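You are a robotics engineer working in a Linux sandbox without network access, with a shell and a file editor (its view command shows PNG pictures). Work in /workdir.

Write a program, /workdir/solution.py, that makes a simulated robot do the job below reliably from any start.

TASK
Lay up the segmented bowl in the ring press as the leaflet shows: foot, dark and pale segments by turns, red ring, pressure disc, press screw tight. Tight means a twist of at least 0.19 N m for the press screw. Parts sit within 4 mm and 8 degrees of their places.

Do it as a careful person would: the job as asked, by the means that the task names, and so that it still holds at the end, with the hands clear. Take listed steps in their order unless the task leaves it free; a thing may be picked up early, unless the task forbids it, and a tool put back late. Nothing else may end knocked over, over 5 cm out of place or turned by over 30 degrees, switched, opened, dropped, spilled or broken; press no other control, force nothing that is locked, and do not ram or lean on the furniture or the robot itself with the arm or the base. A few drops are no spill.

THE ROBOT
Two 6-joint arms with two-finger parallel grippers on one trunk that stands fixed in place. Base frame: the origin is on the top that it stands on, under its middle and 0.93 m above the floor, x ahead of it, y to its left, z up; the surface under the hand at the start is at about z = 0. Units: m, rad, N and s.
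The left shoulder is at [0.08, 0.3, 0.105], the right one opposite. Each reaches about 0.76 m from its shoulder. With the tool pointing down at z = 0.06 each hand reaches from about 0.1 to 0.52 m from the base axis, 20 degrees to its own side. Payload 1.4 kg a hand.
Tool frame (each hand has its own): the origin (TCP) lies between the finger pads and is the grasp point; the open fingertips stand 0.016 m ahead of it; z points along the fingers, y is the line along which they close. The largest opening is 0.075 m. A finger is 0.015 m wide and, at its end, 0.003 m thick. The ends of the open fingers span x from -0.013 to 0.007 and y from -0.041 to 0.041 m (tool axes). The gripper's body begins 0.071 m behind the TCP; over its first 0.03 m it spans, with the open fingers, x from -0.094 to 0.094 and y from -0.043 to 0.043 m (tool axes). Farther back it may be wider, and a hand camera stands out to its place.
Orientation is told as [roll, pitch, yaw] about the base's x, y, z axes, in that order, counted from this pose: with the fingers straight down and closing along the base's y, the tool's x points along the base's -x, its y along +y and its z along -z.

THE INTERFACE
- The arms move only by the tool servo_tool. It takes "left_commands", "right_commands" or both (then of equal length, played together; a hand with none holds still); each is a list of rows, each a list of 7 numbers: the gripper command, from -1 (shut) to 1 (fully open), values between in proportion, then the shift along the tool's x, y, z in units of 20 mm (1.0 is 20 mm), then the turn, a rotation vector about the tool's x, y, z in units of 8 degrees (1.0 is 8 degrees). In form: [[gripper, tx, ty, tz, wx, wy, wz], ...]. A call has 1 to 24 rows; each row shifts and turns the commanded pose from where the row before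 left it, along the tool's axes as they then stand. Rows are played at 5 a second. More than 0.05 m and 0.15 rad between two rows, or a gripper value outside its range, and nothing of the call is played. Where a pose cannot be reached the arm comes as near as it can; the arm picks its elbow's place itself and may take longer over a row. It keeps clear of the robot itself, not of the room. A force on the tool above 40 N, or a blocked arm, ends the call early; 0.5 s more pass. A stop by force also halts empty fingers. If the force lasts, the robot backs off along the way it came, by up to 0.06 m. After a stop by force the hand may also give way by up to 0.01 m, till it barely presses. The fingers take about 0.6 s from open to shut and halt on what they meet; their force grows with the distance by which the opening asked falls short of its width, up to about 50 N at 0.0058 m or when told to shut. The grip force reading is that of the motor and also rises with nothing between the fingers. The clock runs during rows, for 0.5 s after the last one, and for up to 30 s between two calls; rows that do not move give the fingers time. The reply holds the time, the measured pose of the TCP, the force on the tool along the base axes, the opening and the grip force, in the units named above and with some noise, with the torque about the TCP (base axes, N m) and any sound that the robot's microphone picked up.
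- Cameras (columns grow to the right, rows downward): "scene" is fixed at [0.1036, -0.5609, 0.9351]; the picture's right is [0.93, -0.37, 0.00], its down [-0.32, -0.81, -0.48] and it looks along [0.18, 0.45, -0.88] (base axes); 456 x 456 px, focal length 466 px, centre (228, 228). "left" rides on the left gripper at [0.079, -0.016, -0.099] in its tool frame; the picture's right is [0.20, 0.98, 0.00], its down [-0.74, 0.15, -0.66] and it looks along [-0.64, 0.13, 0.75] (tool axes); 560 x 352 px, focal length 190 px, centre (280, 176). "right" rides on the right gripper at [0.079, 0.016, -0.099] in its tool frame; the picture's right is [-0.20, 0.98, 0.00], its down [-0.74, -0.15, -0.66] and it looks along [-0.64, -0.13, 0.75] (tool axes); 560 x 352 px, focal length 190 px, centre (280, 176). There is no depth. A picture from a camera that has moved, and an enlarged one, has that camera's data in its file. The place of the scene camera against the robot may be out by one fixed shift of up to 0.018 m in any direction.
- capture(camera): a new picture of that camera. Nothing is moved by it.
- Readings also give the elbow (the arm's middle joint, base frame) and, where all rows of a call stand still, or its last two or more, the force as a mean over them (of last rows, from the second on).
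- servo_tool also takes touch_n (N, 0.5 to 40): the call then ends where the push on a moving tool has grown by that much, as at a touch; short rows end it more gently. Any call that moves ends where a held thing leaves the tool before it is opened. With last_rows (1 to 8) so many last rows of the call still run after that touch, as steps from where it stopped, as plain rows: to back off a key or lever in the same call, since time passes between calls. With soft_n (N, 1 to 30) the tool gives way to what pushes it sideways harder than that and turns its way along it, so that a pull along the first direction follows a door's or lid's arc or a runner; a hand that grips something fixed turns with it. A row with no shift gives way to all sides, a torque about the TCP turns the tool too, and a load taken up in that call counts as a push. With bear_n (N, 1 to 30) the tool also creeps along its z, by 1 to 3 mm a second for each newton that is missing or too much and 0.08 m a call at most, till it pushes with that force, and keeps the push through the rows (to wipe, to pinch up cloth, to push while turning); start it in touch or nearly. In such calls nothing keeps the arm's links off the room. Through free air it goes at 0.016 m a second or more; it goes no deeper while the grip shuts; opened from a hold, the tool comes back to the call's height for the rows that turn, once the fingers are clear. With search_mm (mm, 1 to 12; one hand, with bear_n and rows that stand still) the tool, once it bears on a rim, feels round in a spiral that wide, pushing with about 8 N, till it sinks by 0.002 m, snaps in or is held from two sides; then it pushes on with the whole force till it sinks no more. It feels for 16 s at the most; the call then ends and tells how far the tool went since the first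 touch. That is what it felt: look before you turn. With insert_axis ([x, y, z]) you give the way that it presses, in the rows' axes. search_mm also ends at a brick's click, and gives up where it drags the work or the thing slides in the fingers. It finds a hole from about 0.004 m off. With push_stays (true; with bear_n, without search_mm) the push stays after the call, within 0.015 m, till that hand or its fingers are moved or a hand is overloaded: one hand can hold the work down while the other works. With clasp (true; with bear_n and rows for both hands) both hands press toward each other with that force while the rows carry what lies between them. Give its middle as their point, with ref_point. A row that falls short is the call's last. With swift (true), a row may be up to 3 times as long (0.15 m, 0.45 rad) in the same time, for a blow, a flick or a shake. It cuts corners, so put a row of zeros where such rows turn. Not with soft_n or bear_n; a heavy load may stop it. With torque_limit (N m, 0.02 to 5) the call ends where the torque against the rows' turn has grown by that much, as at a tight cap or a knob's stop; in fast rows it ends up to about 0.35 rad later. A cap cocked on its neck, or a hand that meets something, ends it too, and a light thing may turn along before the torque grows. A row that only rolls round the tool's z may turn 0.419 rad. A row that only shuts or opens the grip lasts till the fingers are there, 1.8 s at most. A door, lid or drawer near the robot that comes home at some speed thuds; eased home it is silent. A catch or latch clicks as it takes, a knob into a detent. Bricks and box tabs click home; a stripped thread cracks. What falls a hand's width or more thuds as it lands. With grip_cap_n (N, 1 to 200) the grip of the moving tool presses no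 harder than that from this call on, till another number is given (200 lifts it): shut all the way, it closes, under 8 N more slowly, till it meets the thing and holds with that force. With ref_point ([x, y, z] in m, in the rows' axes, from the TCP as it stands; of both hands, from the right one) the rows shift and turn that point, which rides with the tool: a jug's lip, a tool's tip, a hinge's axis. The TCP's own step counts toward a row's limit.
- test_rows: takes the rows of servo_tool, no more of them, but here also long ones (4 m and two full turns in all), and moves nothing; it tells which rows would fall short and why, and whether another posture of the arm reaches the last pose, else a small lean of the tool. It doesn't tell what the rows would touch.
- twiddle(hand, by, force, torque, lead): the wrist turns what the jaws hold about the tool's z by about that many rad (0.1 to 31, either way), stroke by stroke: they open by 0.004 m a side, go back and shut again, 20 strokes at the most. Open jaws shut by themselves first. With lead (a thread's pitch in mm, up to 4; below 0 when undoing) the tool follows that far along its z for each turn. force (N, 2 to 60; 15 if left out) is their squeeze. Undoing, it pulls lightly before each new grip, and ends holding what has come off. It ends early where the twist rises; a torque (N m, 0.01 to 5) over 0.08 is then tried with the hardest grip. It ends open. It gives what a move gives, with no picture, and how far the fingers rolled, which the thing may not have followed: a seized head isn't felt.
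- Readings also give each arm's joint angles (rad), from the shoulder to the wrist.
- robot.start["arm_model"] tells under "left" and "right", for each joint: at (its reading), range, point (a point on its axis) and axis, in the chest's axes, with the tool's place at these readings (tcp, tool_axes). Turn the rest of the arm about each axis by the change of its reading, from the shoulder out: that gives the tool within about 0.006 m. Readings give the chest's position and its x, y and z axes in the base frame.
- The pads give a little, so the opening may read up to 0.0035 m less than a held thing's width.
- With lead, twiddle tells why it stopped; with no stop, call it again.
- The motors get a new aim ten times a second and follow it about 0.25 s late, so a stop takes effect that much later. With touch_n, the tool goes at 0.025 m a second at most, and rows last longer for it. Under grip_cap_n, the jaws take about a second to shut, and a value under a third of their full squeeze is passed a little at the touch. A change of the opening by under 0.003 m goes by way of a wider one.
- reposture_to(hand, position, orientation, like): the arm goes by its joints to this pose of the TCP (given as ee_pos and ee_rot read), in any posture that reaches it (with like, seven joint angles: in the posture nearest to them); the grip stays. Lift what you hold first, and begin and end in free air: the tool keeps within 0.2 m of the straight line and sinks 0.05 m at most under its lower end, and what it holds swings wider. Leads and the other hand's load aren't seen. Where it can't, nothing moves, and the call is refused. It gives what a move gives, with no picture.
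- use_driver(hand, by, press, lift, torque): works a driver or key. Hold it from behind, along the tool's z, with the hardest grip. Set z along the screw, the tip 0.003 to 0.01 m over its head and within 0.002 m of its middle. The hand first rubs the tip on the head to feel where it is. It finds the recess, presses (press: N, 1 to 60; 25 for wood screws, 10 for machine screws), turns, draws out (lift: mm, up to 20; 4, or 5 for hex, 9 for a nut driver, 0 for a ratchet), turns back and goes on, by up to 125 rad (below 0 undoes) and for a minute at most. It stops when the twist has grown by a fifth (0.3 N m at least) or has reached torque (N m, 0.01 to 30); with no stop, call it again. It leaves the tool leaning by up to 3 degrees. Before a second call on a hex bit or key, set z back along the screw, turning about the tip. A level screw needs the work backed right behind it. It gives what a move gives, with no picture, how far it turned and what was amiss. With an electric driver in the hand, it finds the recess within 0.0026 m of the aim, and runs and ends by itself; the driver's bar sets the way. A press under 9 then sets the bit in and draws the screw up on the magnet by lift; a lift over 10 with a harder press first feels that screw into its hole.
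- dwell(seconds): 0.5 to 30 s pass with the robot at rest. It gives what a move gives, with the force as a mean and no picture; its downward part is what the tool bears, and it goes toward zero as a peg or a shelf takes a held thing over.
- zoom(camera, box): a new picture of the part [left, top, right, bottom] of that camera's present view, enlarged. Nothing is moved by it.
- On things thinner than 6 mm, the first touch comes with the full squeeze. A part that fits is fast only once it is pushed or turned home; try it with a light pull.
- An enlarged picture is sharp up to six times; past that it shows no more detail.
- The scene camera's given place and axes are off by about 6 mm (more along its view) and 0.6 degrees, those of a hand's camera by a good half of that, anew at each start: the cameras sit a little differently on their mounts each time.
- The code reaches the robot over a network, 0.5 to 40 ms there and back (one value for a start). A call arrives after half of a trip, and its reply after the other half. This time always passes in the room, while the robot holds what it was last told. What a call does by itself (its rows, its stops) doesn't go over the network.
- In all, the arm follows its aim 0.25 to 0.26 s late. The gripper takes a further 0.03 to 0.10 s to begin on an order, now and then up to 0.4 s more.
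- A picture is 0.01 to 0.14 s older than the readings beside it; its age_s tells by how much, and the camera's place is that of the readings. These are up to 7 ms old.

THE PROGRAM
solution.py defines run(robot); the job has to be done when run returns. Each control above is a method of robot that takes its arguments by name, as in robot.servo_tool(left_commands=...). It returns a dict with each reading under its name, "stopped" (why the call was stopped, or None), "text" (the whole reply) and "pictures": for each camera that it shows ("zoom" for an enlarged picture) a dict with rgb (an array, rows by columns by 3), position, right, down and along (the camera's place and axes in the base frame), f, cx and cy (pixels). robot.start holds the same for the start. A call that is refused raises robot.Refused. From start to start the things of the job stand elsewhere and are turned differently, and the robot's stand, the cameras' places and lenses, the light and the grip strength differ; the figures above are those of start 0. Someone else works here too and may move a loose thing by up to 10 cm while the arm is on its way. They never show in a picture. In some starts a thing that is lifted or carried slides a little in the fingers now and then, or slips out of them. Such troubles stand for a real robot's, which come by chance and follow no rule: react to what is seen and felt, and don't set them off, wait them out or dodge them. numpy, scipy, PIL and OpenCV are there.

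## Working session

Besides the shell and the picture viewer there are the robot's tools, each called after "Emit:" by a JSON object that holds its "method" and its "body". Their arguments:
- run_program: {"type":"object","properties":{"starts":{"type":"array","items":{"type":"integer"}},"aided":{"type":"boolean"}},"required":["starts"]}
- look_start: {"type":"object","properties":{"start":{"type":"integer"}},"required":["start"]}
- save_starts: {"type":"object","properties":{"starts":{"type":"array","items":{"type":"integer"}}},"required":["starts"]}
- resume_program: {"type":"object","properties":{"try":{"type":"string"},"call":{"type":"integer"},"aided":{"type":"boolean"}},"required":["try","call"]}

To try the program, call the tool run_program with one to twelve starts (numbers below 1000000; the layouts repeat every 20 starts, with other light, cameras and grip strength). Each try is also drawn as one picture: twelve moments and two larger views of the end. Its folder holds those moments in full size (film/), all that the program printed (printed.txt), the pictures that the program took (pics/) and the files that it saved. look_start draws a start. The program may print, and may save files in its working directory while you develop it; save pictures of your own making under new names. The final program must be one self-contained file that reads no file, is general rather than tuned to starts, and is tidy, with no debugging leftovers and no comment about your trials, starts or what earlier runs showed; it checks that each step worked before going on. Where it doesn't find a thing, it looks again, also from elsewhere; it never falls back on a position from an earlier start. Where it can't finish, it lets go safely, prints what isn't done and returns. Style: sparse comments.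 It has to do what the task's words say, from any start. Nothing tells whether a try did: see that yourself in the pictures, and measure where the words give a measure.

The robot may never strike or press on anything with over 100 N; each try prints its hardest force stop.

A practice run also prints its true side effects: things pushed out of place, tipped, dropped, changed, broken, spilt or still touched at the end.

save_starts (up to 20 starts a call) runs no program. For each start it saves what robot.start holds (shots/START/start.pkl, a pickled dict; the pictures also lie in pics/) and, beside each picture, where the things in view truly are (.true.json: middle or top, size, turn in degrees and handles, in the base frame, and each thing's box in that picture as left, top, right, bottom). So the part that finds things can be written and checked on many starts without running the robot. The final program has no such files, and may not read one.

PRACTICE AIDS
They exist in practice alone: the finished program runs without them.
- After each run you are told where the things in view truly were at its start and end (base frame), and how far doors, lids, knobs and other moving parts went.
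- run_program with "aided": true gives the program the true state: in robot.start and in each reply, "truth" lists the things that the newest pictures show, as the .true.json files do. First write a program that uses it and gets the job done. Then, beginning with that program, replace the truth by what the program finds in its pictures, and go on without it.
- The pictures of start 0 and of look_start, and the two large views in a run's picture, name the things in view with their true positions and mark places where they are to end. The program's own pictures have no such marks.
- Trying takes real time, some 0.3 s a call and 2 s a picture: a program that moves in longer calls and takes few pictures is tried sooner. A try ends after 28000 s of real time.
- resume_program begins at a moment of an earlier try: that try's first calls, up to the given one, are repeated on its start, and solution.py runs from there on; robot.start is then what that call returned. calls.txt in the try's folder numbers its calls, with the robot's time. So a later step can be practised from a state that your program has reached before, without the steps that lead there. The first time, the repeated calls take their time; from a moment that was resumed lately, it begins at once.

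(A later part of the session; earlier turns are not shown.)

```bash
cd /workdir; wc -l src/*.py; cat src/e_scene.py
```

```text
   146 src/a_geom.py
   357 src/b_vision.py
   236 src/c_things.py
   273 src/d_arm.py
   326 src/e_scene.py
   215 src/f_plan.py
   684 src/g_job.py
    86 src/y_dev.py
    11 src/z_main.py
  2334 total
# ---------------------------------------------------------------- what is known of the table

WORK_AREA = np.array([(0.09, -0.75), (0.575, 0.65)])
RAYS = ngon(math.cos(math.pi / 24), 24)
FLIP = turn(y=math.pi)


class Part:
    def __init__(self, kind, T):
        self.kind, self.T = kind, T
        self.goal = None
        self.score = 0.0
        self.seen = None
        self.failures = 0
        self.bad_grips = set()

    @property
    def item(self):
        return self.kind.shape, self.T

    @property
    def lift(self):
        return self.kind.lift if tilt_of(self.T) < 45 * DEG else 0.03

    def take(self, fit, view):
        upside_down = self.kind.two_sided and fit.T[2, 2] < -0.3
        T = fit.T @ FLIP if upside_down else fit.T
        twist = yaw_of(inv(self.T) @ T)
        self.T, self.score, self.seen = T @ turn(z=wrap(twist, self.kind.symmetry) - twist), fit.score, view


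def apart(A, B):
    return norm(A[:3, 3] - B[:3, 3])


def match_outline(view, kind, centres, lengths, cut, ground):
    """Poses of a kind whose outline fits rays cast from candidate centres in a blob, best first."""
    middle = centres.mean(axis=0)
    places = np.array([view.on_plane(middle, ground + z) for z in kind.heights])
    corners = np.einsum("hij,kj->hki", kind.rotations, kind.body.corners) + places[:, None]
    support = ((view.project(corners) - middle) @ RAYS.T).max(axis=1)
    reach = (support[:, None] / np.maximum(RAYS @ RAYS.T, 1e-3)).min(axis=2)
    millimetre = 1e-3 * view.f / norm(places[0] - view.camera[:3, 3])
    miss = ((lengths[:, None] - reach[None]) / (1.5 * millimetre + 0.7)).astype(np.float32)
    cost = np.where(miss > 0, np.minimum(miss ** 2, 2.5), np.minimum(miss ** 2, 9) * ~cut[:, None]).mean(axis=2)
    best = cost.argmin(axis=0)
    cost = cost.min(axis=0) + 0.15 * (kind.tilts > 0.1)
    found = []
    for h in np.argsort(cost)[:40]:
        R = kind.rotations[h]
        if cost[h] < 2.0 and all(np.trace(R.T @ T[:3, :3]) < 1 + 2 * math.cos(22 * DEG) for _, T in found):
            found.append((cost[h], pose(view.on_plane(centres[best[h]], ground + kind.heights[h]), R)))
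    return found


class Scene:
    def __init__(self):
        self.press = None
        self.parts = []
        xs, ys = (np.arange(low, high, 0.01) for low, high in WORK_AREA.T)
        self.cells = np.stack(np.meshgrid(xs, ys, [MAT_TOP], indexing="ij"), axis=-1)[:, :, 0]
        self.mat = np.zeros(self.cells.shape[:2], bool)

    def items(self, near=None, but=()):
        found = [part.item for part in self.parts if part not in but]
        if self.press is not None:
            found.append((PRESS, self.press))
        return [(shape, T) for shape, T in found if near is None or apart(T, near) < 0.2]

    def of_kind(self, kind):
        return [part for part in self.parts if part.kind is kind]

    def in_work_area(self, point):
        inside = ((point[:2] > WORK_AREA[0]) & (point[:2] < WORK_AREA[1])).all()
        return inside and (self.press is None or abs(point[1] - self.press[1, 3]) < 0.58)

    def fence_guesses(self, view):
        """Poses of the press that the blue of its fence suggests."""
        points = view.on_plane(np.argwhere(view.mask("fence"))[:, ::-1], PRESS_TOP + 0.004)
        points = points[((points[:, :2] > WORK_AREA[0]) & (points[:, :2] < WORK_AREA[1])).all(axis=1), :2]
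        if len(points) < 60:
            return []
        points = points[::max(1, len(points) // 400)]
        centres = (points[::4, None] + 0.067 * RAYS).reshape(-1, 2)
        off = abs(np.linalg.norm(centres[:, None] - points, axis=2) - 0.067)
        centre = centres[np.exp(-(off / 0.007) ** 2).sum(axis=1).argmax()]
        return [pose((*centre, PRESS_TOP), rot(UP * yaw * DEG)) for yaw in (0, 11, -11, 22)]

    def landmark(self, held):
        """The press and what may hide it. A held disc hides so much that the red ring then counts as part of it."""
        ring = [part for part in self.of_kind(RED) if part.goal and held and held.kind is DISC]
        shape = Shape(PRESS.material).join(PRESS, np.eye(4)) if ring else PRESS
        for part in ring:
            shape.join(RED.shape, inv(self.press) @ part.T)
        return shape, [part.item for part in self.parts if part not in ring]

    def sight_press(self, arm, view):
        """Finds the press in the picture, and from it the camera's true pose."""
        shape, others = self.landmark(arm.held)
        fits = []
        if len(arm.sightings) >= 3:
            fits.append(Fit(view, shape, self.press, spread(2, 1), others))
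        if not fits or fits[0].cover < 0.6:
            for guess in self.fence_guesses(view):
                rough = Fit(view, PRESS, guess, spread(5, 3), others, reaches=(18, 9, 4))
                fits.append(Fit(view, PRESS, rough.T, spread(8, 5), others, reaches=(7, 4, 3)))
        least = 100 if len(arm.sightings) < 6 else 50
        fit = max(fits, key=lambda fit: fit.score * (fit.count > least), default=None)
        note("press", view.number, fit and (fit.score, fit.cover, fit.count))  # dev
        if fit is None or fit.count <= least or fit.cover < 0.5:
            return False
        if self.press is None:
            self.press = pose((*fit.T[:2, 3], PRESS_TOP), rot(UP * wrap(yaw_of(fit.T), 45 * DEG)))
        twist = yaw_of(inv(self.press) @ fit.T)
        back = turn(z=wrap(twist, 45 * DEG) - twist)
        found, axes = fit.T @ back, np.kron(np.eye(2), back[:3, :3])
        if len(arm.sightings) >= 6 and (apart(found, self.press) > 0.008 or abs(wrap(twist, 45 * DEG)) > 3 * DEG):
            if fit.cover < 0.7 or fit.count < 150:
                return False
            self.move_press(pose((*found[:2, 3], PRESS_TOP), rot(UP * yaw_of(found))))
        note("press off", millis(inv(self.press) @ found))  # dev
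        before = view.camera
        arm.calibrate(self.press, inv(before) @ found, axes.T @ fit.covariance @ axes)
        view.camera = arm.tool @ arm.mount
        view.hand = [(shape, arm.tool) for shape, _ in view.hand]
        if arm.held:
            arm.held.T = view.camera @ inv(before) @ arm.held.T
        return True

    def sight_disc(self, arm, view):
        """Takes the camera's true pose from the laid disc, which hides the press from above."""
        disc = next(part for part in self.of_kind(DISC) if part.goal)
        screws = [screw.item for screw in self.of_kind(SCREW)]
        fit = Fit(view, DISC.shape, disc.T, spread(2.5, 0.4), screws)
        for aside in box((-0.006, 0, 0.006), (-0.006, 0, 0.006), (-0.004, 0.004)) if fit.cover < 0.82 else ():
            other = Fit(view, DISC.shape, pose(aside) @ disc.T, spread(3, 0.7), screws)
            fit = other if other.score > fit.score + 0.03 else fit
        note("disc", view.number, fit.score, fit.cover, fit.count, millis(inv(disc.T) @ fit.T))  # dev
        if fit.count < 30 or fit.cover < 0.65:
            return False
        if arm.held and not np.allclose(arm.local, np.eye(4)) and norm((fit.T - disc.T)[:2, 3]) > 0.0025:
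            note("DISC MOVED")  # dev
            disc.T = pose((*fit.T[:2, 3], disc.T[2, 3]), disc.T[:3, :3])
        change = disc.T @ inv(fit.T)
        arm.local, view.camera = change @ arm.local, change @ view.camera
        view.hand = [(shape, arm.tool) for shape, _ in view.hand]
        if arm.held:
            arm.held.T = change @ arm.held.T
        return True

    def move_press(self, T):
        note("PRESS MOVED", millis(inv(self.press) @ T))  # dev
        for part in self.parts:
            if part.goal is not None:
                part.T = T @ inv(self.press) @ part.T
        self.press = T

    def showing(self, view, part):
        """The share of a part that the picture should show."""
        corners = part.kind.body.corners
        points = apply(part.T, 0.75 * corners + 0.25 * corners.mean(axis=0))
        local = apply(inv(view.camera), points)
        clear = view.inside(view.pixels(local), 6) & (local[:, 2] > 0.03)
        if clear.any():
            top = apply(part.T, corners)[:, 2].max()
            eye = view.camera[:3, 3]
            rise = np.clip((top - points[:, 2]) / np.maximum(eye[2] - points[:, 2], 0.01), 0, 0.5)
            clear &= ~hidden_by(view, points + rise[:, None] * (eye - points), self.items(part.T, [part]))
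        return clear.mean()

    def is_gone(self, view, part):
        """Whether the part's place shows little of its colour that other parts do not account for."""
        if part.kind.count == 1 and all(other is part or other.score < part.score - 0.1 for other in self.of_kind(part.kind)):
            return False
        own = view.outline([(part.kind.body, part.T)]) & ~view.outline(view.hand)
        others = view.outline([other.item for other in self.parts if other.seen is view or other.goal], 2)
        return (view.mask(part.kind.shape.material) & own & ~others).sum() < 0.3 * own.sum()

    def observe(self, view, held=None):
        """Updates the loose parts that the picture shows, drops those that are gone and adds new ones."""
        doubtful = {}
        for part in [part for part in self.parts if part is not held and part.goal is None]:
            if view.f / apart(part.T, view.camera) < 450 or self.showing(view, part) < 0.7:
                continue
            fit = Fit(view, part.kind.shape, part.T, spread(3, 3), self.items(part.T, [part]))
            if self.convincing(view, part.kind, fit):
                part.take(fit, view)
            if part.seen is not view or fit.score < 0.62:
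                doubtful[part] = fit.score if part.seen is view else 0.0
        for material in ("red", "walnut", "foot", "hub", "maple"):
            self.detect(view, material, doubtful)
        self.find_screw_in_block(view)
        self.detect(view, "black", doubtful)
        for part in doubtful:
            if part in self.parts and part.seen is not view and self.is_gone(view, part):
                note("gone", view.number, part.kind.name, millis(part.T))  # dev
                self.parts.remove(part)
        self.map_mat(view)
        record(view, self)  # dev

    def convincing(self, view, kind, fit):
        least = {DISC: 0.48, SCREW: np.clip(1.18 - fit.cover, 0.36, 0.48)}.get(kind, 0.42)
        if fit.score < least or fit.cover < 0.62 or not self.in_work_area(fit.T[:3, 3]):
            return False
        hand = view.outline(view.hand)
        inner = view.outline([(kind.body, fit.T)], -1) & ~hand
        if kind is DISC:
            plate = view.rgb[view.outline([(kind.shape, fit.T)], -1) & ~hand & ~inner]
            if not len(plate) or np.median(view.likeness(plate, "pale")) < 0.3:
                return False
        low = apply(fit.T, kind.shape.corners)[:, 2].min()
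        high = 0.105 if self.press is not None and apart(fit.T, self.press) < 0.16 else 0.045
        return inner.any() and view.mask(kind.shape.material)[inner].mean() > 0.6 and -0.02 < low < high

    @staticmethod
    def in_full_view(view, kind, fit):
        """Whether enough of a new find shows to tell it from scraps of other things."""
        if kind is SCREW and tilt_of(fit.T) > 45 * DEG and unit((view.camera - fit.T)[:3, 3]) @ fit.T[:3, 2] > 0.8:
            return False
        points = apply(fit.T, kind.shape.corners)
        clear = view.inside(view.project(points)) & ~hidden_by(view, points, ())
        return clear.mean() >= (0.7 if kind in (DISC, SCREW) else 0.5)

    def find_screw_in_block(self, view):
        for block in self.of_kind(BLOCK):
            if block.seen is view and not any(apart(screw.T, block.T) < 0.1 for screw in self.of_kind(SCREW)):
                guesses = [block.T @ shift(z=0.077) @ turn(z=yaw * DEG) for yaw in (0, 20, 40)]
                fit = max((Fit(view, SCREW.shape, T, spread(3, (3, 3, 10)), self.items(T)) for T in guesses),
                          key=lambda fit: fit.score)
                if self.convincing(view, SCREW, fit) and self.in_full_view(view, SCREW, fit):
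                    self.admit(view, SCREW, fit, {})

    def detect(self, view, material, doubtful):
        known = [part.item for part in self.parts if part not in doubtful]
        if material != "hub":
            known += [part.item for part in doubtful if part.kind is DISC]
        covered = view.outline(view.hand + known, 2)
        contours, _ = cv2.findContours((view.mask(material) & ~covered).astype(np.uint8), cv2.RETR_EXTERNAL,
                                       cv2.CHAIN_APPROX_NONE)
        blobs = cv2.drawContours(np.zeros(covered.shape, np.uint8), contours, -1, 1, -1) * ~covered
        depth = cv2.distanceTransform(np.pad(blobs, 1), cv2.DIST_L2, 5)[1:-1, 1:-1]
        rows, columns = np.nonzero(depth > 3)
        size = np.zeros(len(rows))
        for height in (0.11, 0.03) if material == "black" else (0.03,):
            ground = view.on_plane(np.c_[columns, rows], height)
            within = ((ground[:, :2] > WORK_AREA[0]) & (ground[:, :2] < WORK_AREA[1])).all(axis=1)
            size[within] = (depth[rows, columns] * np.linalg.norm(ground - view.camera[:3, 3], axis=1) / view.f)[within]
        left = size > 0.007 + 0.002 * (material != "black")
        for _ in range(16):
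            if not left.any():
                break
            peak = np.argmax(size * left)
            seed, radius = np.array([columns[peak], rows[peak]]), depth[rows[peak], columns[peak]]
            left &= np.hypot(columns - seed[0], rows - seed[1]) > 1.2 * radius
            found = self.identify(view, material, np.where(covered, 2, blobs), seed, radius, doubtful)
            if found:
                kind, fit = found
                taken = view.outline([(kind.shape, fit.T)], 2)
                covered |= taken
                left &= ~taken[rows, columns]
                self.admit(view, kind, fit, doubtful)

    def identify(self, view, material, blobs, seed, radius, doubtful):
        """The kind and pose that best explain the blob round a seed pixel."""
        grid = np.linspace(-0.6, 0.6, 7) * radius
        centres = seed + box(grid, grid)
        steps = np.linspace(0, 4 * radius, 64)
        spots = np.round(centres[:, None, None] + RAYS[None, :, None] * steps[:, None]).astype(int) + 1
        state = np.pad(blobs, 1, constant_values=2)[np.clip(spots[..., 1], 0, view.size[1] + 1),
                                                    np.clip(spots[..., 0], 0, view.size[0] + 1)]
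        state[..., -1] = 0
        ends = (state != 1).argmax(axis=2)
        cut = np.take_along_axis(state, ends[..., None], 2)[..., 0] == 2
        if cut.mean() > 0.45:
            return None
        grounds = [0.0]
        if self.press is not None and norm(view.on_plane(seed, 0.07)[:2] - self.press[:2, 3]) < 0.11:
            grounds += [PRESS_TOP - MAT_TOP + layer * COURSE for layer in range(3)]
        best, best_score = None, 0.0
        for kind in KINDS:
            if kind.shape.material != material:
                continue
            guesses = [guess for ground in grounds for guess in
                       match_outline(view, kind, centres, steps[ends] - steps[1] / 2, cut, ground)]
            guesses = [T for _, T in sorted(guesses, key=lambda guess: guess[0])[:14 if kind is SCREW else 6]]
            root, reaches = spread(4, 3 if kind in (DISC, BLOCK) else 6), (12, 5, 3)
            if kind is SCREW and all(doubtful.get(screw, 1.0) < 0.3 for screw in self.of_kind(SCREW)):
                # Shadows blur the outline of the black knob, so a missing screw is tried lying every way.
                guesses += [pose(view.on_plane(seed, z), R) for R, z in zip(kind.rotations[4:], kind.heights[4:])]
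                root, reaches = spread(6, 6), (18, 8, 3)
            for T in guesses:
                others = self.items(T, list(doubtful))
                fit = Fit(view, kind.shape, T, root, others, reaches)
                if kind is SCREW and fit.cover > 0.55:
                    fit = Fit(view, kind.shape, fit.T, spread(3, (3, 3, 12)), others)
                score = fit.score - 0.04 * (8 * DEG < tilt_of(fit.T) < 70 * DEG)
                if score > best_score and self.convincing(view, kind, fit) and self.in_full_view(view, kind, fit):
                    best, best_score = (kind, fit), score
                if best_score > 0.78:
                    return best
        return best

    def admit(self, view, kind, fit, doubtful):
        """Takes a find in, unless a better one stands against it."""
        def standing(part):
            if part in doubtful:
                return max(doubtful[part], part.score - (0.25 if part.kind is kind else 0.1))
            return 1.0 if part.seen is view and part in rivals else part.score - 0.05

        rivals = [part for part in self.parts if part.goal is None and (
            apart(part.T, fit.T) < 0.022 or clearance(kind.body, fit.T, [(part.kind.body, part.T)]) < -0.008)]
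        if any(standing(part) > fit.score for part in rivals + self.of_kind(kind) * (kind.count == 1)):
            return
        part = next((part for part in rivals if part.kind is kind), None) or Part(kind, fit.T)
        note("found", view.number, kind.name, millis(fit.T), fit.score, len(rivals))  # dev
        if kind.count == 1:
            rivals += [other for other in self.of_kind(kind) if other.goal is None and other.score < fit.score - 0.1]
        self.parts = [other for other in self.parts if other not in rivals] + [part]
        doubtful.pop(part, None)
        part.take(fit, view)

    def map_mat(self, view):
        local = apply(inv(view.camera), self.cells)
        pixels = view.pixels(local)
        seen = view.inside(pixels) & (local[..., 2] > 0.05)
        self.mat |= seen & (view.likeness(view.sample(pixels), "mat") > 0.5)
```

```bash
cd /workdir; cat t43.py; cat rv.py; cat sm.sh lg.sh
```

```text
from rv import *
import dv
run=rundir(sys.argv[1]); R=stream(run+'/records.pkl')
OF=dv.Fit
class F2(OF):
    def __init__(s,view,shape,*a,**k):
        super().__init__(view,shape,*a,**k)
        if shape is SCREW.shape: print('   fit %.2f %.2f %d'%(s.score,s.cover,s.count),s.T[:3,3]*1000,s.T[:3,2]*100,'from',a[0][:3,2]*100,sc.convincing(view,SCREW,s),sc.in_full_view(view,SCREW,s))
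dv.Fit=F2; dv.note=lambda *a: print(*[_fmt(x) for x in a]); from dv import _fmt
ims=[]
for n in map(int,sys.argv[2:]):
    v,r=getview(run,n,R); sc=Scene(); sc.press=r['press']; sc.parts=[Part(KN[a],T) for a,T,_,_ in r['parts'] if a!='screw']
    print(n); sc.detect(v,'black',{})
    im=draw(v,[p.item for p in sc.of_kind(SCREW)],2); m=cv2.resize(v.mask('black').astype(np.uint8),None,fx=2,fy=2)>0; im[m]=im[m]//2+(0,0,120); ims.append(im)
show(ims,2,0.55)
"""rv.py run n1 n2 ... : draw the recorded model on pictures"""
from dv import *
import sys,os
from PIL import Image
def stream(path):
    out=[]
    with open(path,'rb') as f:
        while True:
            try: out.append(pickle.load(f))
            except Exception: return out
def rundir(r):
    g=sorted(glob.glob('/workdir/runs/*%s'%r)); return g[-1]
_P={}
def picture(run,n):
    if run not in _P:
        ns=[c+1 for c,name,_,_ in stream(run+'/replies.pkl') if name in('capture','zoom')]
        fs=sorted((f for f in glob.glob(run+'/pics/*.png')),key=lambda f:int(os.path.basename(f).split('_')[0]))
        _P[run]=dict(zip(ns,fs[len(fs)-len(ns):]))
    f=_P[run][n]; j=json.load(open(f[:-3]+'json'))
    return dict(rgb=np.array(Image.open(f).convert('RGB')),**{k:j[k] for k in j if k!='rgb'})
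KN={k.name:k for k in KINDS}
def getview(run,n,R=None):
    R=R or stream(run+'/records.pkl'); rs=[r for r in R if r['n']==n]
    p=picture(run,n)
    if not rs: return View(p,camera_of(p),np.zeros(2,np.float32)),None
    r=rs[-1]; v=View(p,r['camera'],r['cast']); v.number=n
    v.hand=[(hand_shape(r.get('gap',33)),r['hand'])]
    return v,r
def overlay(run,n,R=None,k=2):
    v,r=getview(run,n,R); im=draw(v,[],k,text=str(n))
    if r is None: return im
    items=[(KN[a].shape,T) for a,T,_,_ in r['parts']]+([(PRESS,r['press'])] if r['press'] is not None else [])
    for it,seen in zip(items,[p[2] for p in r['parts']]+[None]):
        draw(v,[it],k,[o for o in items if o is not it],im,(0,255,0) if seen else (0,255,255) if seen is None else (255,255,0))
    return im
if __name__=='__main__':
    run=rundir(sys.argv[1]); R=stream(run+'/records.pkl'); ns=[min((r["n"] for r in R),key=lambda n:abs(n-int(a))) for a in sys.argv[2:]]
    show([overlay(run,n,R) for n in ns],2 if len(ns)<=4 else 3,0.55 if len(ns)<=4 else 0.42)
#!/bin/bash
grep -E "${3:-TROUBLE|SLID|LOST|LOOSENED|SEARCH|NO MOVE|TIGHT|DISC MOVED|PRESS MOVED|stopped|missing|blocked|^gap|Traceback|Error|twists|^tip}" runs/$1/notes.txt | sed -E 's/ segment at//; s/ degrees//' | cut -c1-${2:-130}
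#!/bin/bash
# lg.sh RUN 'start regex' nlines [extra exclude]
grep -vE "laid|CHECK|^press off|^route|^SLID|   tries${4:+|$4}" runs/$1/notes.txt | sed -E 's/ segment at//; s/ degrees//' | sed -n "/$2/,\$p" | head -${3:-30} | cut -c1-135
```

```bash
cd /workdir; cat src/g_job.py
```

```text
# ---------------------------------------------------------------- the job

WAY_IN = {WALNUT: 0.0055, MAPLE: 0.0055, RED: 0.008}
# A segment is laid this far ahead of its place, since the next ones tend to nudge it back.
LEEWAY = 0.0007
HUB_TOP = 2 * COURSE + PLATE + HUB
HUB_ZONE = slab(ngon(0.03, 8), HUB_TOP - HUB, HUB_TOP)
SHAFT = SCREW_TIP - SCREW_NECK
# The twist that the screw is drawn up to: well over the 0.19 N m asked for, as the reading includes friction.
TIGHT = 0.5


class Place:
    """Where a part belongs, in the press's frame."""

    def __init__(self, name, kind, layer, T):
        self.name, self.kind, self.layer, self.T = name, kind, layer, T
        self.part = self.doubted = None
        self.redone, self.tried = 0, collections.Counter()


def ring_place(kind, layer, angle, apothem):
    T = turn(z=(angle - 90) * DEG) @ shift(0, apothem, (layer - 0.5) * COURSE)
    return Place(f"{kind.name} segment at {angle} degrees", kind, layer, T)


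def lay_up():
    order = (4, 5, 6, 7, 0, 1, 2, 3)
    return [Place("foot", FOOT, 0, shift(z=FOOT_THICK / 2)),
            *(ring_place(MAPLE if i % 2 else WALNUT, 1, 45 * i, 0.0455) for i in order),
            *(ring_place(RED, 2, 45 * i + 22.5, 0.058) for i in order),
            Place("pressure disc", DISC, 3, shift(z=HUB_TOP - HUB / 2)),
            Place("press screw", SCREW, 4, shift(z=HUB_TOP + SCREW_NECK))]


class Job:
    def __init__(self, robot):
        self.robot = robot
        self.arms = [Arm(robot, "left"), Arm(robot, "right")]
        self.scene = Scene()
        self.planner = Planner(self.scene, self.arms)
        self.places = lay_up()
        self.outlooks = [(arm, q) for arm in self.arms for q in self.high_postures(arm)]
        self.tight = False

    # ------------------------------------------------------------ getting about

    @staticmethod
    def posture(arm, swing, reach, height, roll):
        way = rot(UP * swing)
        T = pose((*(arm.chain.base + way[:, 0] * reach)[:2], height), way @ rot(UP * roll) @ TOOL_DOWN)
        T, lean = arm.eased(T, 5 * DEG)
        return arm.inverse(T) if lean < 35 * DEG else None

    def high_postures(self, arm):
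        grid = itertools.product(range(-80, 51, 16), (0.2, 0.28, 0.36), (-105, -55, 0, 55, 105))
        postures = [self.posture(arm, arm.sign * swing * DEG, reach, 0.18, roll * DEG) for swing, reach, roll in grid]
        return [q for q in postures if q is not None and lowest(hand_bulk(75), arm.forward(q)) > 0.15
                and clearance(hand_bulk(75), arm.forward(q), STANDS) > 0.025]

    def park(self, arm):
        fixed = self.planner.obstacles(self.scene.parts)
        for swing in (18, 0, -12):
            q = self.posture(arm, arm.sign * swing * DEG, 0.2, 0.19, 0)
            if clearance(hand_bulk(75), arm.forward(q), fixed) > 0.015:
                break
        if abs(arm.q - q).max() > 12 * DEG:
            arm.swing(self.planner.route(arm, q))

    def travel(self, arm, q):
        for other in self.arms:
            if other is not arm:
                self.park(other)
        arm.local = np.eye(4)
        arm.swing(self.planner.route(arm, q))

    def travel_over(self, arm, T, height):
        arm.local = np.eye(4)
        over, lean = arm.over(T, height)
        if lean > 1:
            raise Trouble("out of reach")
        self.travel(arm, arm.inverse(over))

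    def rise(self, arm, height, step=0.01):
        start = arm.tool
        if norm(start[:2, 3] - arm.chain.base[:2]) < 0.16 and height > 0.02:
            arm.line(arm.over(start, 0.02)[0], step)
        arm.line(arm.over(start, height)[0], step)

    # ------------------------------------------------------------ looking

    def in_sight(self, arm, q, points):
        """How well the camera would see each of the points from a posture, from 0 to 1."""
        tool = arm.forward(q)
        camera = tool @ arm.mount
        local = apply(inv(camera), points)
        far = np.linalg.norm(local, axis=1)
        seen = (abs(local[:, 0]) < 1.25 * local[:, 2]) & (abs(local[:, 1]) < 0.75 * local[:, 2])
        seen &= camera[2, 3] - points[:, 2] > 0.5 * far
        seen[seen] = ~hand_shape(75).hides(arm.mount[:3, 3], apply(inv(tool), points[seen]), 0.008)
        return seen * np.clip((0.55 - far) / 0.25, 0, 1)

    def usable_outlooks(self):
        fixed = self.planner.obstacles(self.scene.parts)
        return [(arm, q) for arm, q in self.outlooks if clearance(hand_bulk(75), arm.forward(q), fixed) > 0.015]

    def explore(self, points, wish, tries):
        """Goes from outlook to outlook, each time to where most of the wished-for points show."""
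        outlooks = self.usable_outlooks()
        sight = np.array([self.in_sight(arm, q, points) for arm, q in outlooks])
        for _ in range(tries):
            effort = np.array([1 + 0.25 * abs(q - arm.q).max() for arm, q in outlooks])
            best = np.argmax(sight @ wish / effort)
            wish = wish * (1 - 0.9 * sight[best])
            sight[best] = 0
            arm, q = outlooks[best]
            self.travel(arm, q)
            yield arm

    def find_press(self):
        points = box((0.3, 0.4), np.arange(-0.3, 0.31, 0.05), (PRESS_TOP,))
        for arm in self.explore(points, np.exp(-(points[:, 1] / 0.2) ** 2), 12):
            view = arm.look()
            arm.find_fingers(view)
            if self.scene.sight_press(arm, view):
                return
        raise Trouble("the press is not to be found")

    def calibrate(self, arm):
        """Looks at the press from postures that differ as much as they can."""
        rim = apply(self.scene.press, slab(ngon(0.07, 8), 0, 0.01))
        postures = [q for other, q in self.usable_outlooks() if other is arm]
        sight = np.array([self.in_sight(arm, q, rim).mean() for q in postures])
        for _ in range(9):
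            if len(arm.sightings) >= 5 and len(arm.mounts) >= 3:
                return
            new = [min((norm((q - old) * (2, 2, 2, 2, 2, 0.6)) for old, *_ in arm.sightings), default=1) for q in postures]
            best = np.argmax(sight * np.minimum(new, 1.5))
            sight[best] = 0
            self.travel(arm, postures[best])
            arm.find_fingers(arm.look())
            self.scene.sight_press(arm, arm.look(apply(self.scene.press, PRESS.corners), 2.5))
        if len(arm.sightings) < 3:
            raise Trouble(f"the {arm.side} hand cannot make out the press")

    def settle_frame(self):
        """Puts the press where the two arms, taken together, saw it."""
        named = np.array([arm.chain.base for arm in self.arms])
        found = np.array([apply(arm.stand, arm.chain.base) for arm in self.arms])
        named_across, found_across = named[0] - named[1], found[0] - found[1]
        change = turn(z=math.atan2(named_across[1], named_across[0]) - math.atan2(found_across[1], found_across[0]))
        change[:2, 3] = (named.mean(axis=0) - apply(change, found.mean(axis=0)))[:2]
        self.scene.press = change @ self.scene.press
        for arm in self.arms:
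            arm.sightings = [(q, self.scene.press, seen, weight) for q, _, seen, weight in arm.sightings]
            for _ in range(3):
                arm.set_error(arm.error + arm.error_step())
            arm.narrow_range()

    def missing(self):
        return [kind for kind in KINDS if len(self.scene.of_kind(kind)) < kind.count]

    def survey(self, done, near=None):
        """Looks the table over until `done()`; later rounds look closer."""
        cells = self.scene.cells[::3, ::3].reshape(-1, 3)
        cells = cells[(abs(cells[:, 1] - self.scene.press[1, 3]) < 0.52) & (cells[:, 0] > 0.12) & (cells[:, 0] < 0.57)]
        wish = np.ones(len(cells)) if near is None else 0.03 + np.exp(-np.linalg.norm(cells - near, axis=1) / 0.08)
        for count, arm in enumerate(self.explore(cells, wish, 22)):
            self.scene.observe(arm.look())
            for x, y in itertools.product((-0.6, 0.6), (-0.4, 0.4)) if count >= 8 else ():
                self.scene.observe(arm.look(apply(arm.tool @ arm.mount, box((x - 0.8, x + 0.8), (y - 0.5, y + 0.5), (1,)))))
            if done():
                return True
        return False

    def look_again(self, parts):
        """Looks at loose parts from other sides, and forgets those that no picture bears out."""
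        for part in parts:
            part.seen = None
        for arm in self.explore(np.array([part.T[:3, 3] for part in parts]), np.ones(len(parts)), 3):
            self.scene.observe(arm.look())
        self.scene.parts = [part for part in self.scene.parts if part not in parts or part.seen]

    def look_at_hold(self, arm, landmark=False):
        """Measures how the held part sits in the fingers. Returns whether the press, if asked for, was sighted."""
        part = arm.held
        zone, sight = (HUB_ZONE, self.scene.sight_disc) if part.kind is SCREW else (PRESS.corners, self.scene.sight_press)
        points = apply(arm.tool @ arm.hold, part.kind.shape.corners)
        view = arm.look(np.vstack([points, apply(self.scene.press, zone)]) if landmark else points)
        part.T = arm.tool @ arm.hold
        view.hand = [(hand_shape(round(arm.width * 1000)), arm.tool)]
        others = self.scene.items(part.T, [part])
        axes = arm.hold[:3, :3].T
        fit = Fit(view, part.kind.shape, part.T, spread((2, 1, 2), (1.5, 3, 1.5), axes), others, reaches=(9, 4, 3))
        if fit.score < 0.55:
            for pitch in (0, -15, 15, -30, 30):
                guess = arm.tool @ shift(z=0.008) @ turn(y=pitch * DEG) @ shift(z=-0.008) @ arm.hold
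                other = Fit(view, part.kind.shape, guess, spread((5, 1, 5), (2, 8, 2), axes), others, reaches=(24, 9, 4, 3))
                fit = other if other.score > fit.score + 0.03 else fit
        note("hold", view.number, fit.score, fit.cover, millis(inv(part.T) @ fit.T), "gap", arm.gap)  # dev
        if apart(part.T, fit.T) > 0.002 or norm(rotvec(inv(part.T) @ fit.T)) > 4 * DEG: note("SLID", view.number, fit.score, millis(inv(part.T) @ fit.T))  # dev
        if fit.cover > 0.5:
            part.T, part.seen, part.score = fit.T, view, fit.score
            arm.hold = inv(arm.tool) @ part.T
        sighted = not landmark or sight(arm, view)
        record(view, self.scene)  # dev
        if fit.cover <= 0.5:
            raise Trouble("the held part cannot be made out")
        return sighted

    # ------------------------------------------------------------ taking and setting down

    def approach(self, move):
        """Brings the open hand over the part, following the part if it has been moved."""
        arm, part, grip = move.arm, move.part, move.grip
        for _ in range(4):
            if not self.planner.pick_cost(arm, part, grip) or not arm.clears_body(part.T @ grip.way_in):
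                raise Trouble("the part lies otherwise than thought")
            arm.opening, before = self.planner.opening(part, part.T, grip)[0], part.T
            self.travel_over(arm, part.T @ grip.way_in, 0.045)
            view = arm.look()
            self.scene.observe(view)
            if part not in self.scene.parts or part.seen is not view:
                if part in self.scene.parts and part.failures > 1:
                    self.look_again([part])
                raise Trouble("the part is not where it was")
            if apart(before, part.T) < 0.012 and norm(rotvec(inv(before) @ part.T)) < 12 * DEG:
                return

    def pick(self, move):
        arm, part, grip = move.arm, move.part, move.grip
        part.failures += 1
        part.bad_grips.add((arm, grip))
        self.approach(move)
        up = part.T[:3, 2] if tilt_of(part.T) < 50 * DEG else UP
        for height in (0.02, 0):
            found = self.planner.opening(part, part.T, grip)
            if not found:
                raise Trouble("no room for the fingers")
            arm.opening = found[0]
            if not height:
                arm.settle(pose(up * 0.02) @ part.T @ grip.way_in, (0.003, 0.0015, 0.005), 3)
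            target = arm.eased(pose(up * height) @ part.T @ grip.way_in, 0.5 * DEG)[0]
            if arm.line(target, 0.01 if height else 0.006) or apart(arm.tool, target) > 0.007:
                note("blocked", millis(inv(target) @ arm.tool), arm.force)  # dev
                raise Trouble("the hand met something")
            view = arm.look(apply(part.T, part.kind.shape.corners * 1.3))
            fit = Fit(view, part.kind.shape, part.T, spread(2, 2), self.scene.items(part.T, [part]), reaches=(14, 5, 3))
            note("near", view.number, fit.score, fit.cover, millis(inv(part.T) @ fit.T))  # dev
            if fit.cover < 0.55:
                raise Trouble("the part is not where it was")
            part.T = fit.T
            record(view, self.scene)  # dev
        arm.settle(part.T @ grip.way_in, (0.002, 0.0012, 0.0015), 3)
        note("grasp off", millis(inv(part.T @ grip.way_in) @ arm.tool))  # dev
        arm.grip(0)
        if not grip.width - 0.008 < arm.gap < grip.width + 0.003:
            note("gap", arm.gap, grip.width)  # dev
            arm.grip(found[0])
            raise Trouble("the grip is not as wide as the part")
        arm.held, arm.hold, arm.width, arm.way, arm.origin = part, inv(grip.G), arm.gap + 0.001, grip, part.T
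        part.bad_grips.clear()
        self.rise(arm, part.lift, 0.008)
        self.check_grip(arm)
        self.look_at_hold(arm)
        note("in hand", millis(grip.G @ arm.hold))  # dev

    @staticmethod
    def check_grip(arm):
        if arm.has_lost_hold:
            raise Trouble("the part has slipped out")

    def carry(self, arm, T, step=0.008, **options):
        """Moves the held part in a straight line to T."""
        stopped = arm.line(arm.eased(T @ inv(arm.hold), 0.5 * DEG)[0], step, **options)
        self.check_grip(arm)
        arm.held.T = arm.tool @ arm.hold
        return stopped

    def release(self, arm, opening):
        arm.let_go(opening)
        if abs(arm.tool[2, 1]) > 0.5:
            arm.line(arm.eased(arm.tool @ shift(z=-0.03), 0.5 * DEG)[0], 0.005)
        self.rise(arm, 0.03, 0.006)

    def set_down(self, arm, T):
        """Sets the held part down on the mat."""
        part = arm.held
        self.travel_over(arm, T @ inv(arm.hold), 0.04)
        self.check_grip(arm)
        with contextlib.suppress(Trouble):
            self.look_at_hold(arm)
        self.scene.observe(arm.look(), part)
        if T is not arm.origin and clearance(part.kind.shape, T, self.scene.items(T, [part])) < 0.002:
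            raise Trouble("the place is not free")
        self.carry(arm, shift(z=0.005) @ T)
        self.carry(arm, shift(z=-0.002) @ T, 0.003, learn=0)
        note("set down", millis(inv(T) @ part.T))  # dev
        self.release(arm, arm.width + 0.01)
        self.scene.observe(arm.look())
        part.failures = max(0, part.failures - 1)

    # ------------------------------------------------------------ laying up

    def goals(self, place):
< truncated lines 306-399 >
...n a place is off (shift and turn), or None if the picture does not show that."""
        part, others = place.part, self.scene.items(but=[place.part])
        goal = min(self.goals(place), key=lambda T: norm(rotvec(inv(T) @ part.T)))
        level = pose((*part.T[:2, 3], goal[2, 3]), rot(UP * yaw_of(part.T)))
        fit = Fit(view, part.kind.shape, level, spread((1.5, 1.5, 0.3), (0.4, 0.4, 2)), others, reaches=(7, 4, 3))
        if fit.count > 24 and fit.score < 0.7:
            free = Fit(view, part.kind.shape, part.T, spread(2, 3), others, reaches=(9, 4, 3))
            if free.score > max(fit.score + 0.15, 0.55) and free.T[2, 3] > goal[2, 3]:
                fit = free
        if fit.count <= 24 or fit.cover <= 0.6:
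            return None
        part.take(fit, view)
        miss = twist_of(inv(goal) @ part.T)
        if part.kind is DISC:
            miss[5] = 0
        note("   laid", view.number, place.name, fit.score, fit.count, miss[:3] * 1000, miss[3:] / DEG)  # dev
        return miss

    def inspect(self, arm):
        """Measures the parts that have been laid. Returns how far they are off, by place."""
        view = arm.look(apply(self.scene.press, PRESS.corners))
        misses = {}
        if self.scene.sight_press(arm, view):
            filled = [place for place in self.places if place.part and place.kind is not SCREW]
            misses = {place: self.measure(view, place) for place in filled if place.layer >= filled[-1].layer - 1}
        record(view, self.scene)  # dev
        return {place: miss for place, miss in misses.items() if miss is not None}

    def audit(self):
        """Looks the top layer over from several sides. Parts that are not in their places count as loose again."""
        filled = [place for place in self.places if place.part]
        misses = {place: [] for place in filled if place.layer == filled[-1].layer < 4}

        def share(place):
            """The part's error as a share of what is allowed."""
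            miss = np.mean(misses[place], axis=0) if misses[place] else np.ones(6)
            return max(norm(miss[:3]) / 0.004, norm(miss[3:]) / (8 * DEG))

        points = np.array([place.part.T[:3, 3] for place in misses])
        for arm in self.explore(points, np.ones(len(points)), 5) if misses else ():
            for place, miss in self.inspect(arm).items():
                misses.get(place, []).append(miss)
            self.scene.observe(arm.look())
            if all(share(place) < min(0.75, 0.45 + 0.1 * len(misses[place])) for place in misses):
                return
        for place in misses:
            if share(place) > 0.75 + 0.07 * place.redone:
                note("LOOSENED", place.name, share(place))  # dev
                place.doubted, place.part = place.part, None
                place.doubted.goal, place.doubted.score = None, 0.0
                place.redone += 1

    # ------------------------------------------------------------ the press screw

    def feel_down(self, arm, hole, depth, enough):
        """Lowers the held screw's tip into a hole, trying nearer and farther if it lands on the rim."""
        along = unit(np.r_[(hole - arm.tool @ arm.mount)[:2, 3], 0])
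        for offset in (-0.0003, -0.0022, 0.0016, -0.004, 0.0034):
            over = pose(along * offset) @ hole @ shift(z=SCREW_TIP)
            self.carry(arm, shift(z=0.004) @ over, 0.006)
            self.steer(arm, shift(z=0.004) @ over, (0.0007, 0.0007, 0.002))
            self.carry(arm, shift(z=-depth) @ over, 0.003, learn=0)
            self.look_at_hold(arm, True)
            note("tip", millis(inv(hole) @ arm.held.T @ shift(z=-SCREW_TIP)))  # dev
            if arm.held.T[2, 3] < over[2, 3] - enough:
                return
            self.carry(arm, shift(z=0.005) @ arm.held.T, 0.003)
        raise Trouble("the screw does not go in")

    def insert(self, arm, place):
        """Leads the screw through the hub until its tip stands on the thread of the bush."""
        screw, disc = arm.held, self.places[-2].part
        upright = self.over_place(arm, place, (0, 0, SHAFT + 0.005))[:3, :3]
        self.feel_down(arm, pose(apply(disc.T, HUB / 2 * UP), upright), 0.007, 0.004)
        self.feel_down(arm, pose(apply(self.scene.press, (BUSH + 0.003) * UP), upright), 0.007, 0.0)
        screw.goal, place.part = place, screw

    def swivel(self, arm, angle, sink=0.0, step=7 * DEG, **options):
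        """Turns the hand about the axis of the press."""
        axis, start = self.scene.press, arm.tool
        count = math.ceil(abs(angle) / step + 1e-6)
        path = [arm.inverse(shift(z=-sink) @ axis @ turn(z=angle * (i + 1) / count) @ inv(axis) @ start) for i in range(count)]
        if not arm.chain.reaches(path):
            raise Trouble("out of reach")
        return arm.follow(path, 0, **options)

    def knob_grips(self, arm):
        """Tool poses on the knob that the arm can take, by the angle from its own heading."""
        out = self.scene.press[:2, 3] - arm.chain.base[:2]
        knob = pose(apply(self.scene.press, (0, 0, 0)), rot(UP * math.atan2(out[1], out[0])))
        knob[2, 3] = self.places[-1].part.T[2, 3]
        return lambda angle: knob @ knob_grip(angle, 40 * DEG), yaw_of(knob)

    def look_at_screw(self, arm):
        disc, screw = (place.part for place in self.places[-2:])
        view = arm.look(np.vstack([apply(screw.T, SCREW.body.corners), apply(self.scene.press, HUB_ZONE)]))
        sighted = self.scene.sight_disc(arm, view)
        in_hub = pose((*disc.T[:2, 3], screw.T[2, 3]), rot(UP * yaw_of(screw.T)))
        fit = Fit(view, SCREW.shape, in_hub, spread((1, 1, 1.5), (0.5, 0.5, 5)), self.scene.items(in_hub, [screw]))
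        note("knob", view.number, fit.score, fit.cover, millis(inv(self.scene.press) @ fit.T))  # dev
        record(view, self.scene)  # dev
        if not sighted or fit.cover < 0.45:
            raise Trouble("the knob cannot be made out")
        screw.T = fit.T

    def take_knob(self, arm):
        """Grips the knob anew, as far round to the left as the arm can. Returns how far it can then turn it."""
        screw = self.places[-1].part
        if arm.held:
            arm.let_go(0.062)
        tool_at, heading = self.knob_grips(arm)
        angles = [angle for angle in np.arange(-58, 69, 3) * DEG if arm.margin(tool_at(angle)) > 3 * DEG]
        if len(angles) < 24:
            raise Trouble("out of reach")
        start = angles[-1] - (angles[-1] + heading - yaw_of(screw.T)) % (60 * DEG)
        if apart(arm.tool, screw.T) < 0.015:
            self.swivel(arm, wrap(heading + start - math.atan2(-arm.tool[0, 1], arm.tool[1, 1])), step=20 * DEG, swift=True)
        else:
            arm.opening = 0.062
            self.travel_over(arm, tool_at(start), 0.03)
            self.look_at_screw(arm)
            arm.line(tool_at(start), 0.008)
        self.look_at_screw(arm)
        arm.settle(self.knob_grips(arm)[0](start), (0.002, 0.0012, 0.0015), 3)
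        arm.grip(0)
        if not 0.036 < arm.gap < 0.052:
            arm.grip(0.062)
            raise Trouble("the grip is not as wide as the knob")
        arm.held, arm.hold, arm.width = screw, inv(arm.tool) @ screw.T, 0.04
        return min(start - angles[0], 123 * DEG)

    def draw_up(self, arm):
        """Turns the seated screw on in small steps until the twist is there."""
        room, twists = self.take_knob(arm), []
        while len(twists) * 4 * DEG < min(room, 40 * DEG):
            self.swivel(arm, -4 * DEG, step=2 * DEG)
            twists.append(arm.torque[2])
            if len(twists) >= 3 and np.mean(twists[-2:]) > TIGHT:
                break
        note("twists", twists)  # dev
        return len(twists) >= 3 and np.mean(twists[-2:]) > TIGHT

    def tighten(self):
        """Winds the screw down stroke by stroke, watching it sink, and draws it up tight."""
        place = self.places[-1]
        screw = place.part
        arm = next((arm for arm in self.arms if arm.held), min(self.arms, key=lambda arm: apart(pose(arm.chain.base), screw.T)))
        seat = (self.scene.press @ place.T)[2, 3]
        if arm.held:
            self.swivel(arm, -30 * DEG, 0.002, torque_limit=0.3)
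        heights = []
        for _ in range(60):
            room = self.take_knob(arm)
            heights.append(screw.T[2, 3] - seat)
            if len(heights) >= 7 and heights[-1] > 0.006 and heights[-7] - heights[-1] < 0.0008:
                screw.goal = place.part = None
                raise Trouble("the thread does not take")
            stopped = self.swivel(arm, -room, 0.003, torque_limit=0.3)
            note("stroke", room / DEG, heights[-1] * 1000, arm.torque, arm.gap)  # dev
            if stopped and self.draw_up(arm):
                self.tight = screw.T[2, 3] - seat < 0.0035
                self.release(arm, 0.065)
                if not self.tight:
                    raise Trouble("the screw binds before it bears on the disc")
                return
        raise Trouble("the screw does not come tight")

    # ------------------------------------------------------------ the whole job

    def in_press(self, part):
        return part.goal is None and part.T[2, 3] > PRESS_TOP and norm((part.T - self.scene.press)[:2, 3]) < 0.1

    def free_hands(self):
        """Gets the hands empty and clear after something went wrong. Returns where a part was lost, if one was."""
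        lost = None
        for arm in self.arms:
            part = arm.held
            if part and part.goal:
                self.release(arm, arm.width + 0.02)
            elif part and arm.has_lost_hold:
                self.scene.parts.remove(part)
                arm.held, lost = None, part
                arm.grip(arm.width + 0.006)
            if arm.held or arm.tool[2, 3] < 0.06 or apart(arm.tool, self.scene.press) < 0.12:
                in_hub = arm.held and part.kind is SCREW and self.in_press(part)
                self.rise(arm, max(0.01, PRESS_TOP + HUB_TOP + 0.115 - part.T[2, 3]) if in_hub else 0.04)
            if arm.held:
                spots = self.planner.spots(part, arm.tool[:3, 3])
                T = self.planner.any_stop(arm, part, arm.way, inv(arm.hold), spots)
                self.set_down(arm, arm.origin if T is None else T)
        return lost

    def recover(self):
        at_press = any(apart(arm.tool, self.scene.press) < 0.2 for arm in self.arms)
        lost = self.free_hands()
        if lost:
            note("LOST", lost.kind.name, millis(lost.T))  # dev
            self.survey(lambda: lost.kind not in self.missing(), lost.T[:3, 3])
        if lost or at_press:
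            self.audit()

    def next_move(self, place):
        """What to do toward filling a place: clear the press, fetch a part, or make room to get at one."""
        loose = [part for part in self.scene.parts if part.goal is None and part.kind is not BLOCK]
        strays = [part for part in loose if self.in_press(part)]
        wanted = [part for part in strays or loose if part.kind is place.kind]
        move = self.planner.plan(wanted, self.goals(place), place.tried) if wanted else None
        if move is None and strays:
            move = self.planner.aside(self.planner.picks(strays, spare=True))
        if move is None and not strays and any(part.failures > 1 for part in wanted):
            near = [part for part in loose if part not in wanted and any(apart(part.T, other.T) < 0.09 for other in wanted)]
            move = self.planner.aside(self.planner.picks(near, spare=True))
        return move, strays or wanted

    def advance(self, place):
        """Makes one move toward filling a place."""
        move, parts = self.next_move(place)
        if not parts:
            note("SEARCH", place.name)  # dev
            found = self.survey(lambda: any(part.goal is None for part in self.scene.of_kind(place.kind)))
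            if not found and place.doubted:
                # It is nowhere else, so it still lies in its place.
                place.part, place.doubted.goal = place.doubted, place
                self.scene.parts.append(place.part)
        elif move is None:
            note("NO MOVE", place.name, [millis(part.T) for part in parts])  # dev
            for part in parts:
                part.failures += 1
            self.look_again(parts)
        else:
            note("MOVE", self.robot.t, self.robot.count, place.name, move.arm.side, millis(move.part.T), (move.part.kind.grips + move.part.kind.spares).index(move.grip), move.cost, move.stop is not None and millis(move.stop))  # dev
            self.pick(move)
            place.doubted = None
            place.tried[move.arm, move.grip] += move.stop is None
            if move.stop is not None:
                self.set_down(move.arm, move.stop)
            elif place.kind is SCREW:
                self.insert(move.arm, place)
            else:
                self.lay(move.arm, place)
                if all(other.part for other in self.places if other.layer == place.layer):
                    self.audit()

    def prepare(self):
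        for arm in self.arms:
            arm.opening = OPEN
            arm.swing([arm.q - (0, 16 * DEG, 0, 0, 0, 0)])
        self.find_press()
        for arm in self.arms:
            self.calibrate(arm)
        self.settle_frame()
        self.survey(lambda: not self.missing())
        note("press", millis(self.scene.press), "missing", [kind.name for kind in self.missing()], len(self.scene.parts))  # dev

    def work(self):
        """Fills the places in their order and tightens the screw, with a limited number of tries for each."""
        tries, troubled = collections.Counter(), False
        while not self.tight:
            place = next((place for place in self.places if place.part is None), None)
            tries[place] += 1
            if tries[place] > (40 if place else 10):
                return
            if not troubled and not any(arm.held for arm in self.arms): checkpoint(self)  # dev
            try:
                if troubled:
                    self.recover()
                    troubled = False
                elif place:
                    self.advance(place)
                else:
                    self.tighten()
            except (Trouble, self.robot.Refused) as trouble:
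                print(f"{place.name if place else 'tightening'}: {trouble}")
                note("TROUBLE", self.robot.count, trouble)  # dev
                troubled = True

    def finish(self):
        """Leaves the hands empty and clear, and tells what is not done."""
        for _ in range(3):
            with contextlib.suppress(Trouble, self.robot.Refused):
                self.free_hands()
                for arm in self.arms:
                    self.park(arm)
                break
        undone = [place.name for place in self.places if place.part is None] + ["tightening"] * (not self.tight)
        print("Not done: " + ", ".join(undone) if undone else "The bowl is laid up and the press screw is tight.")
```

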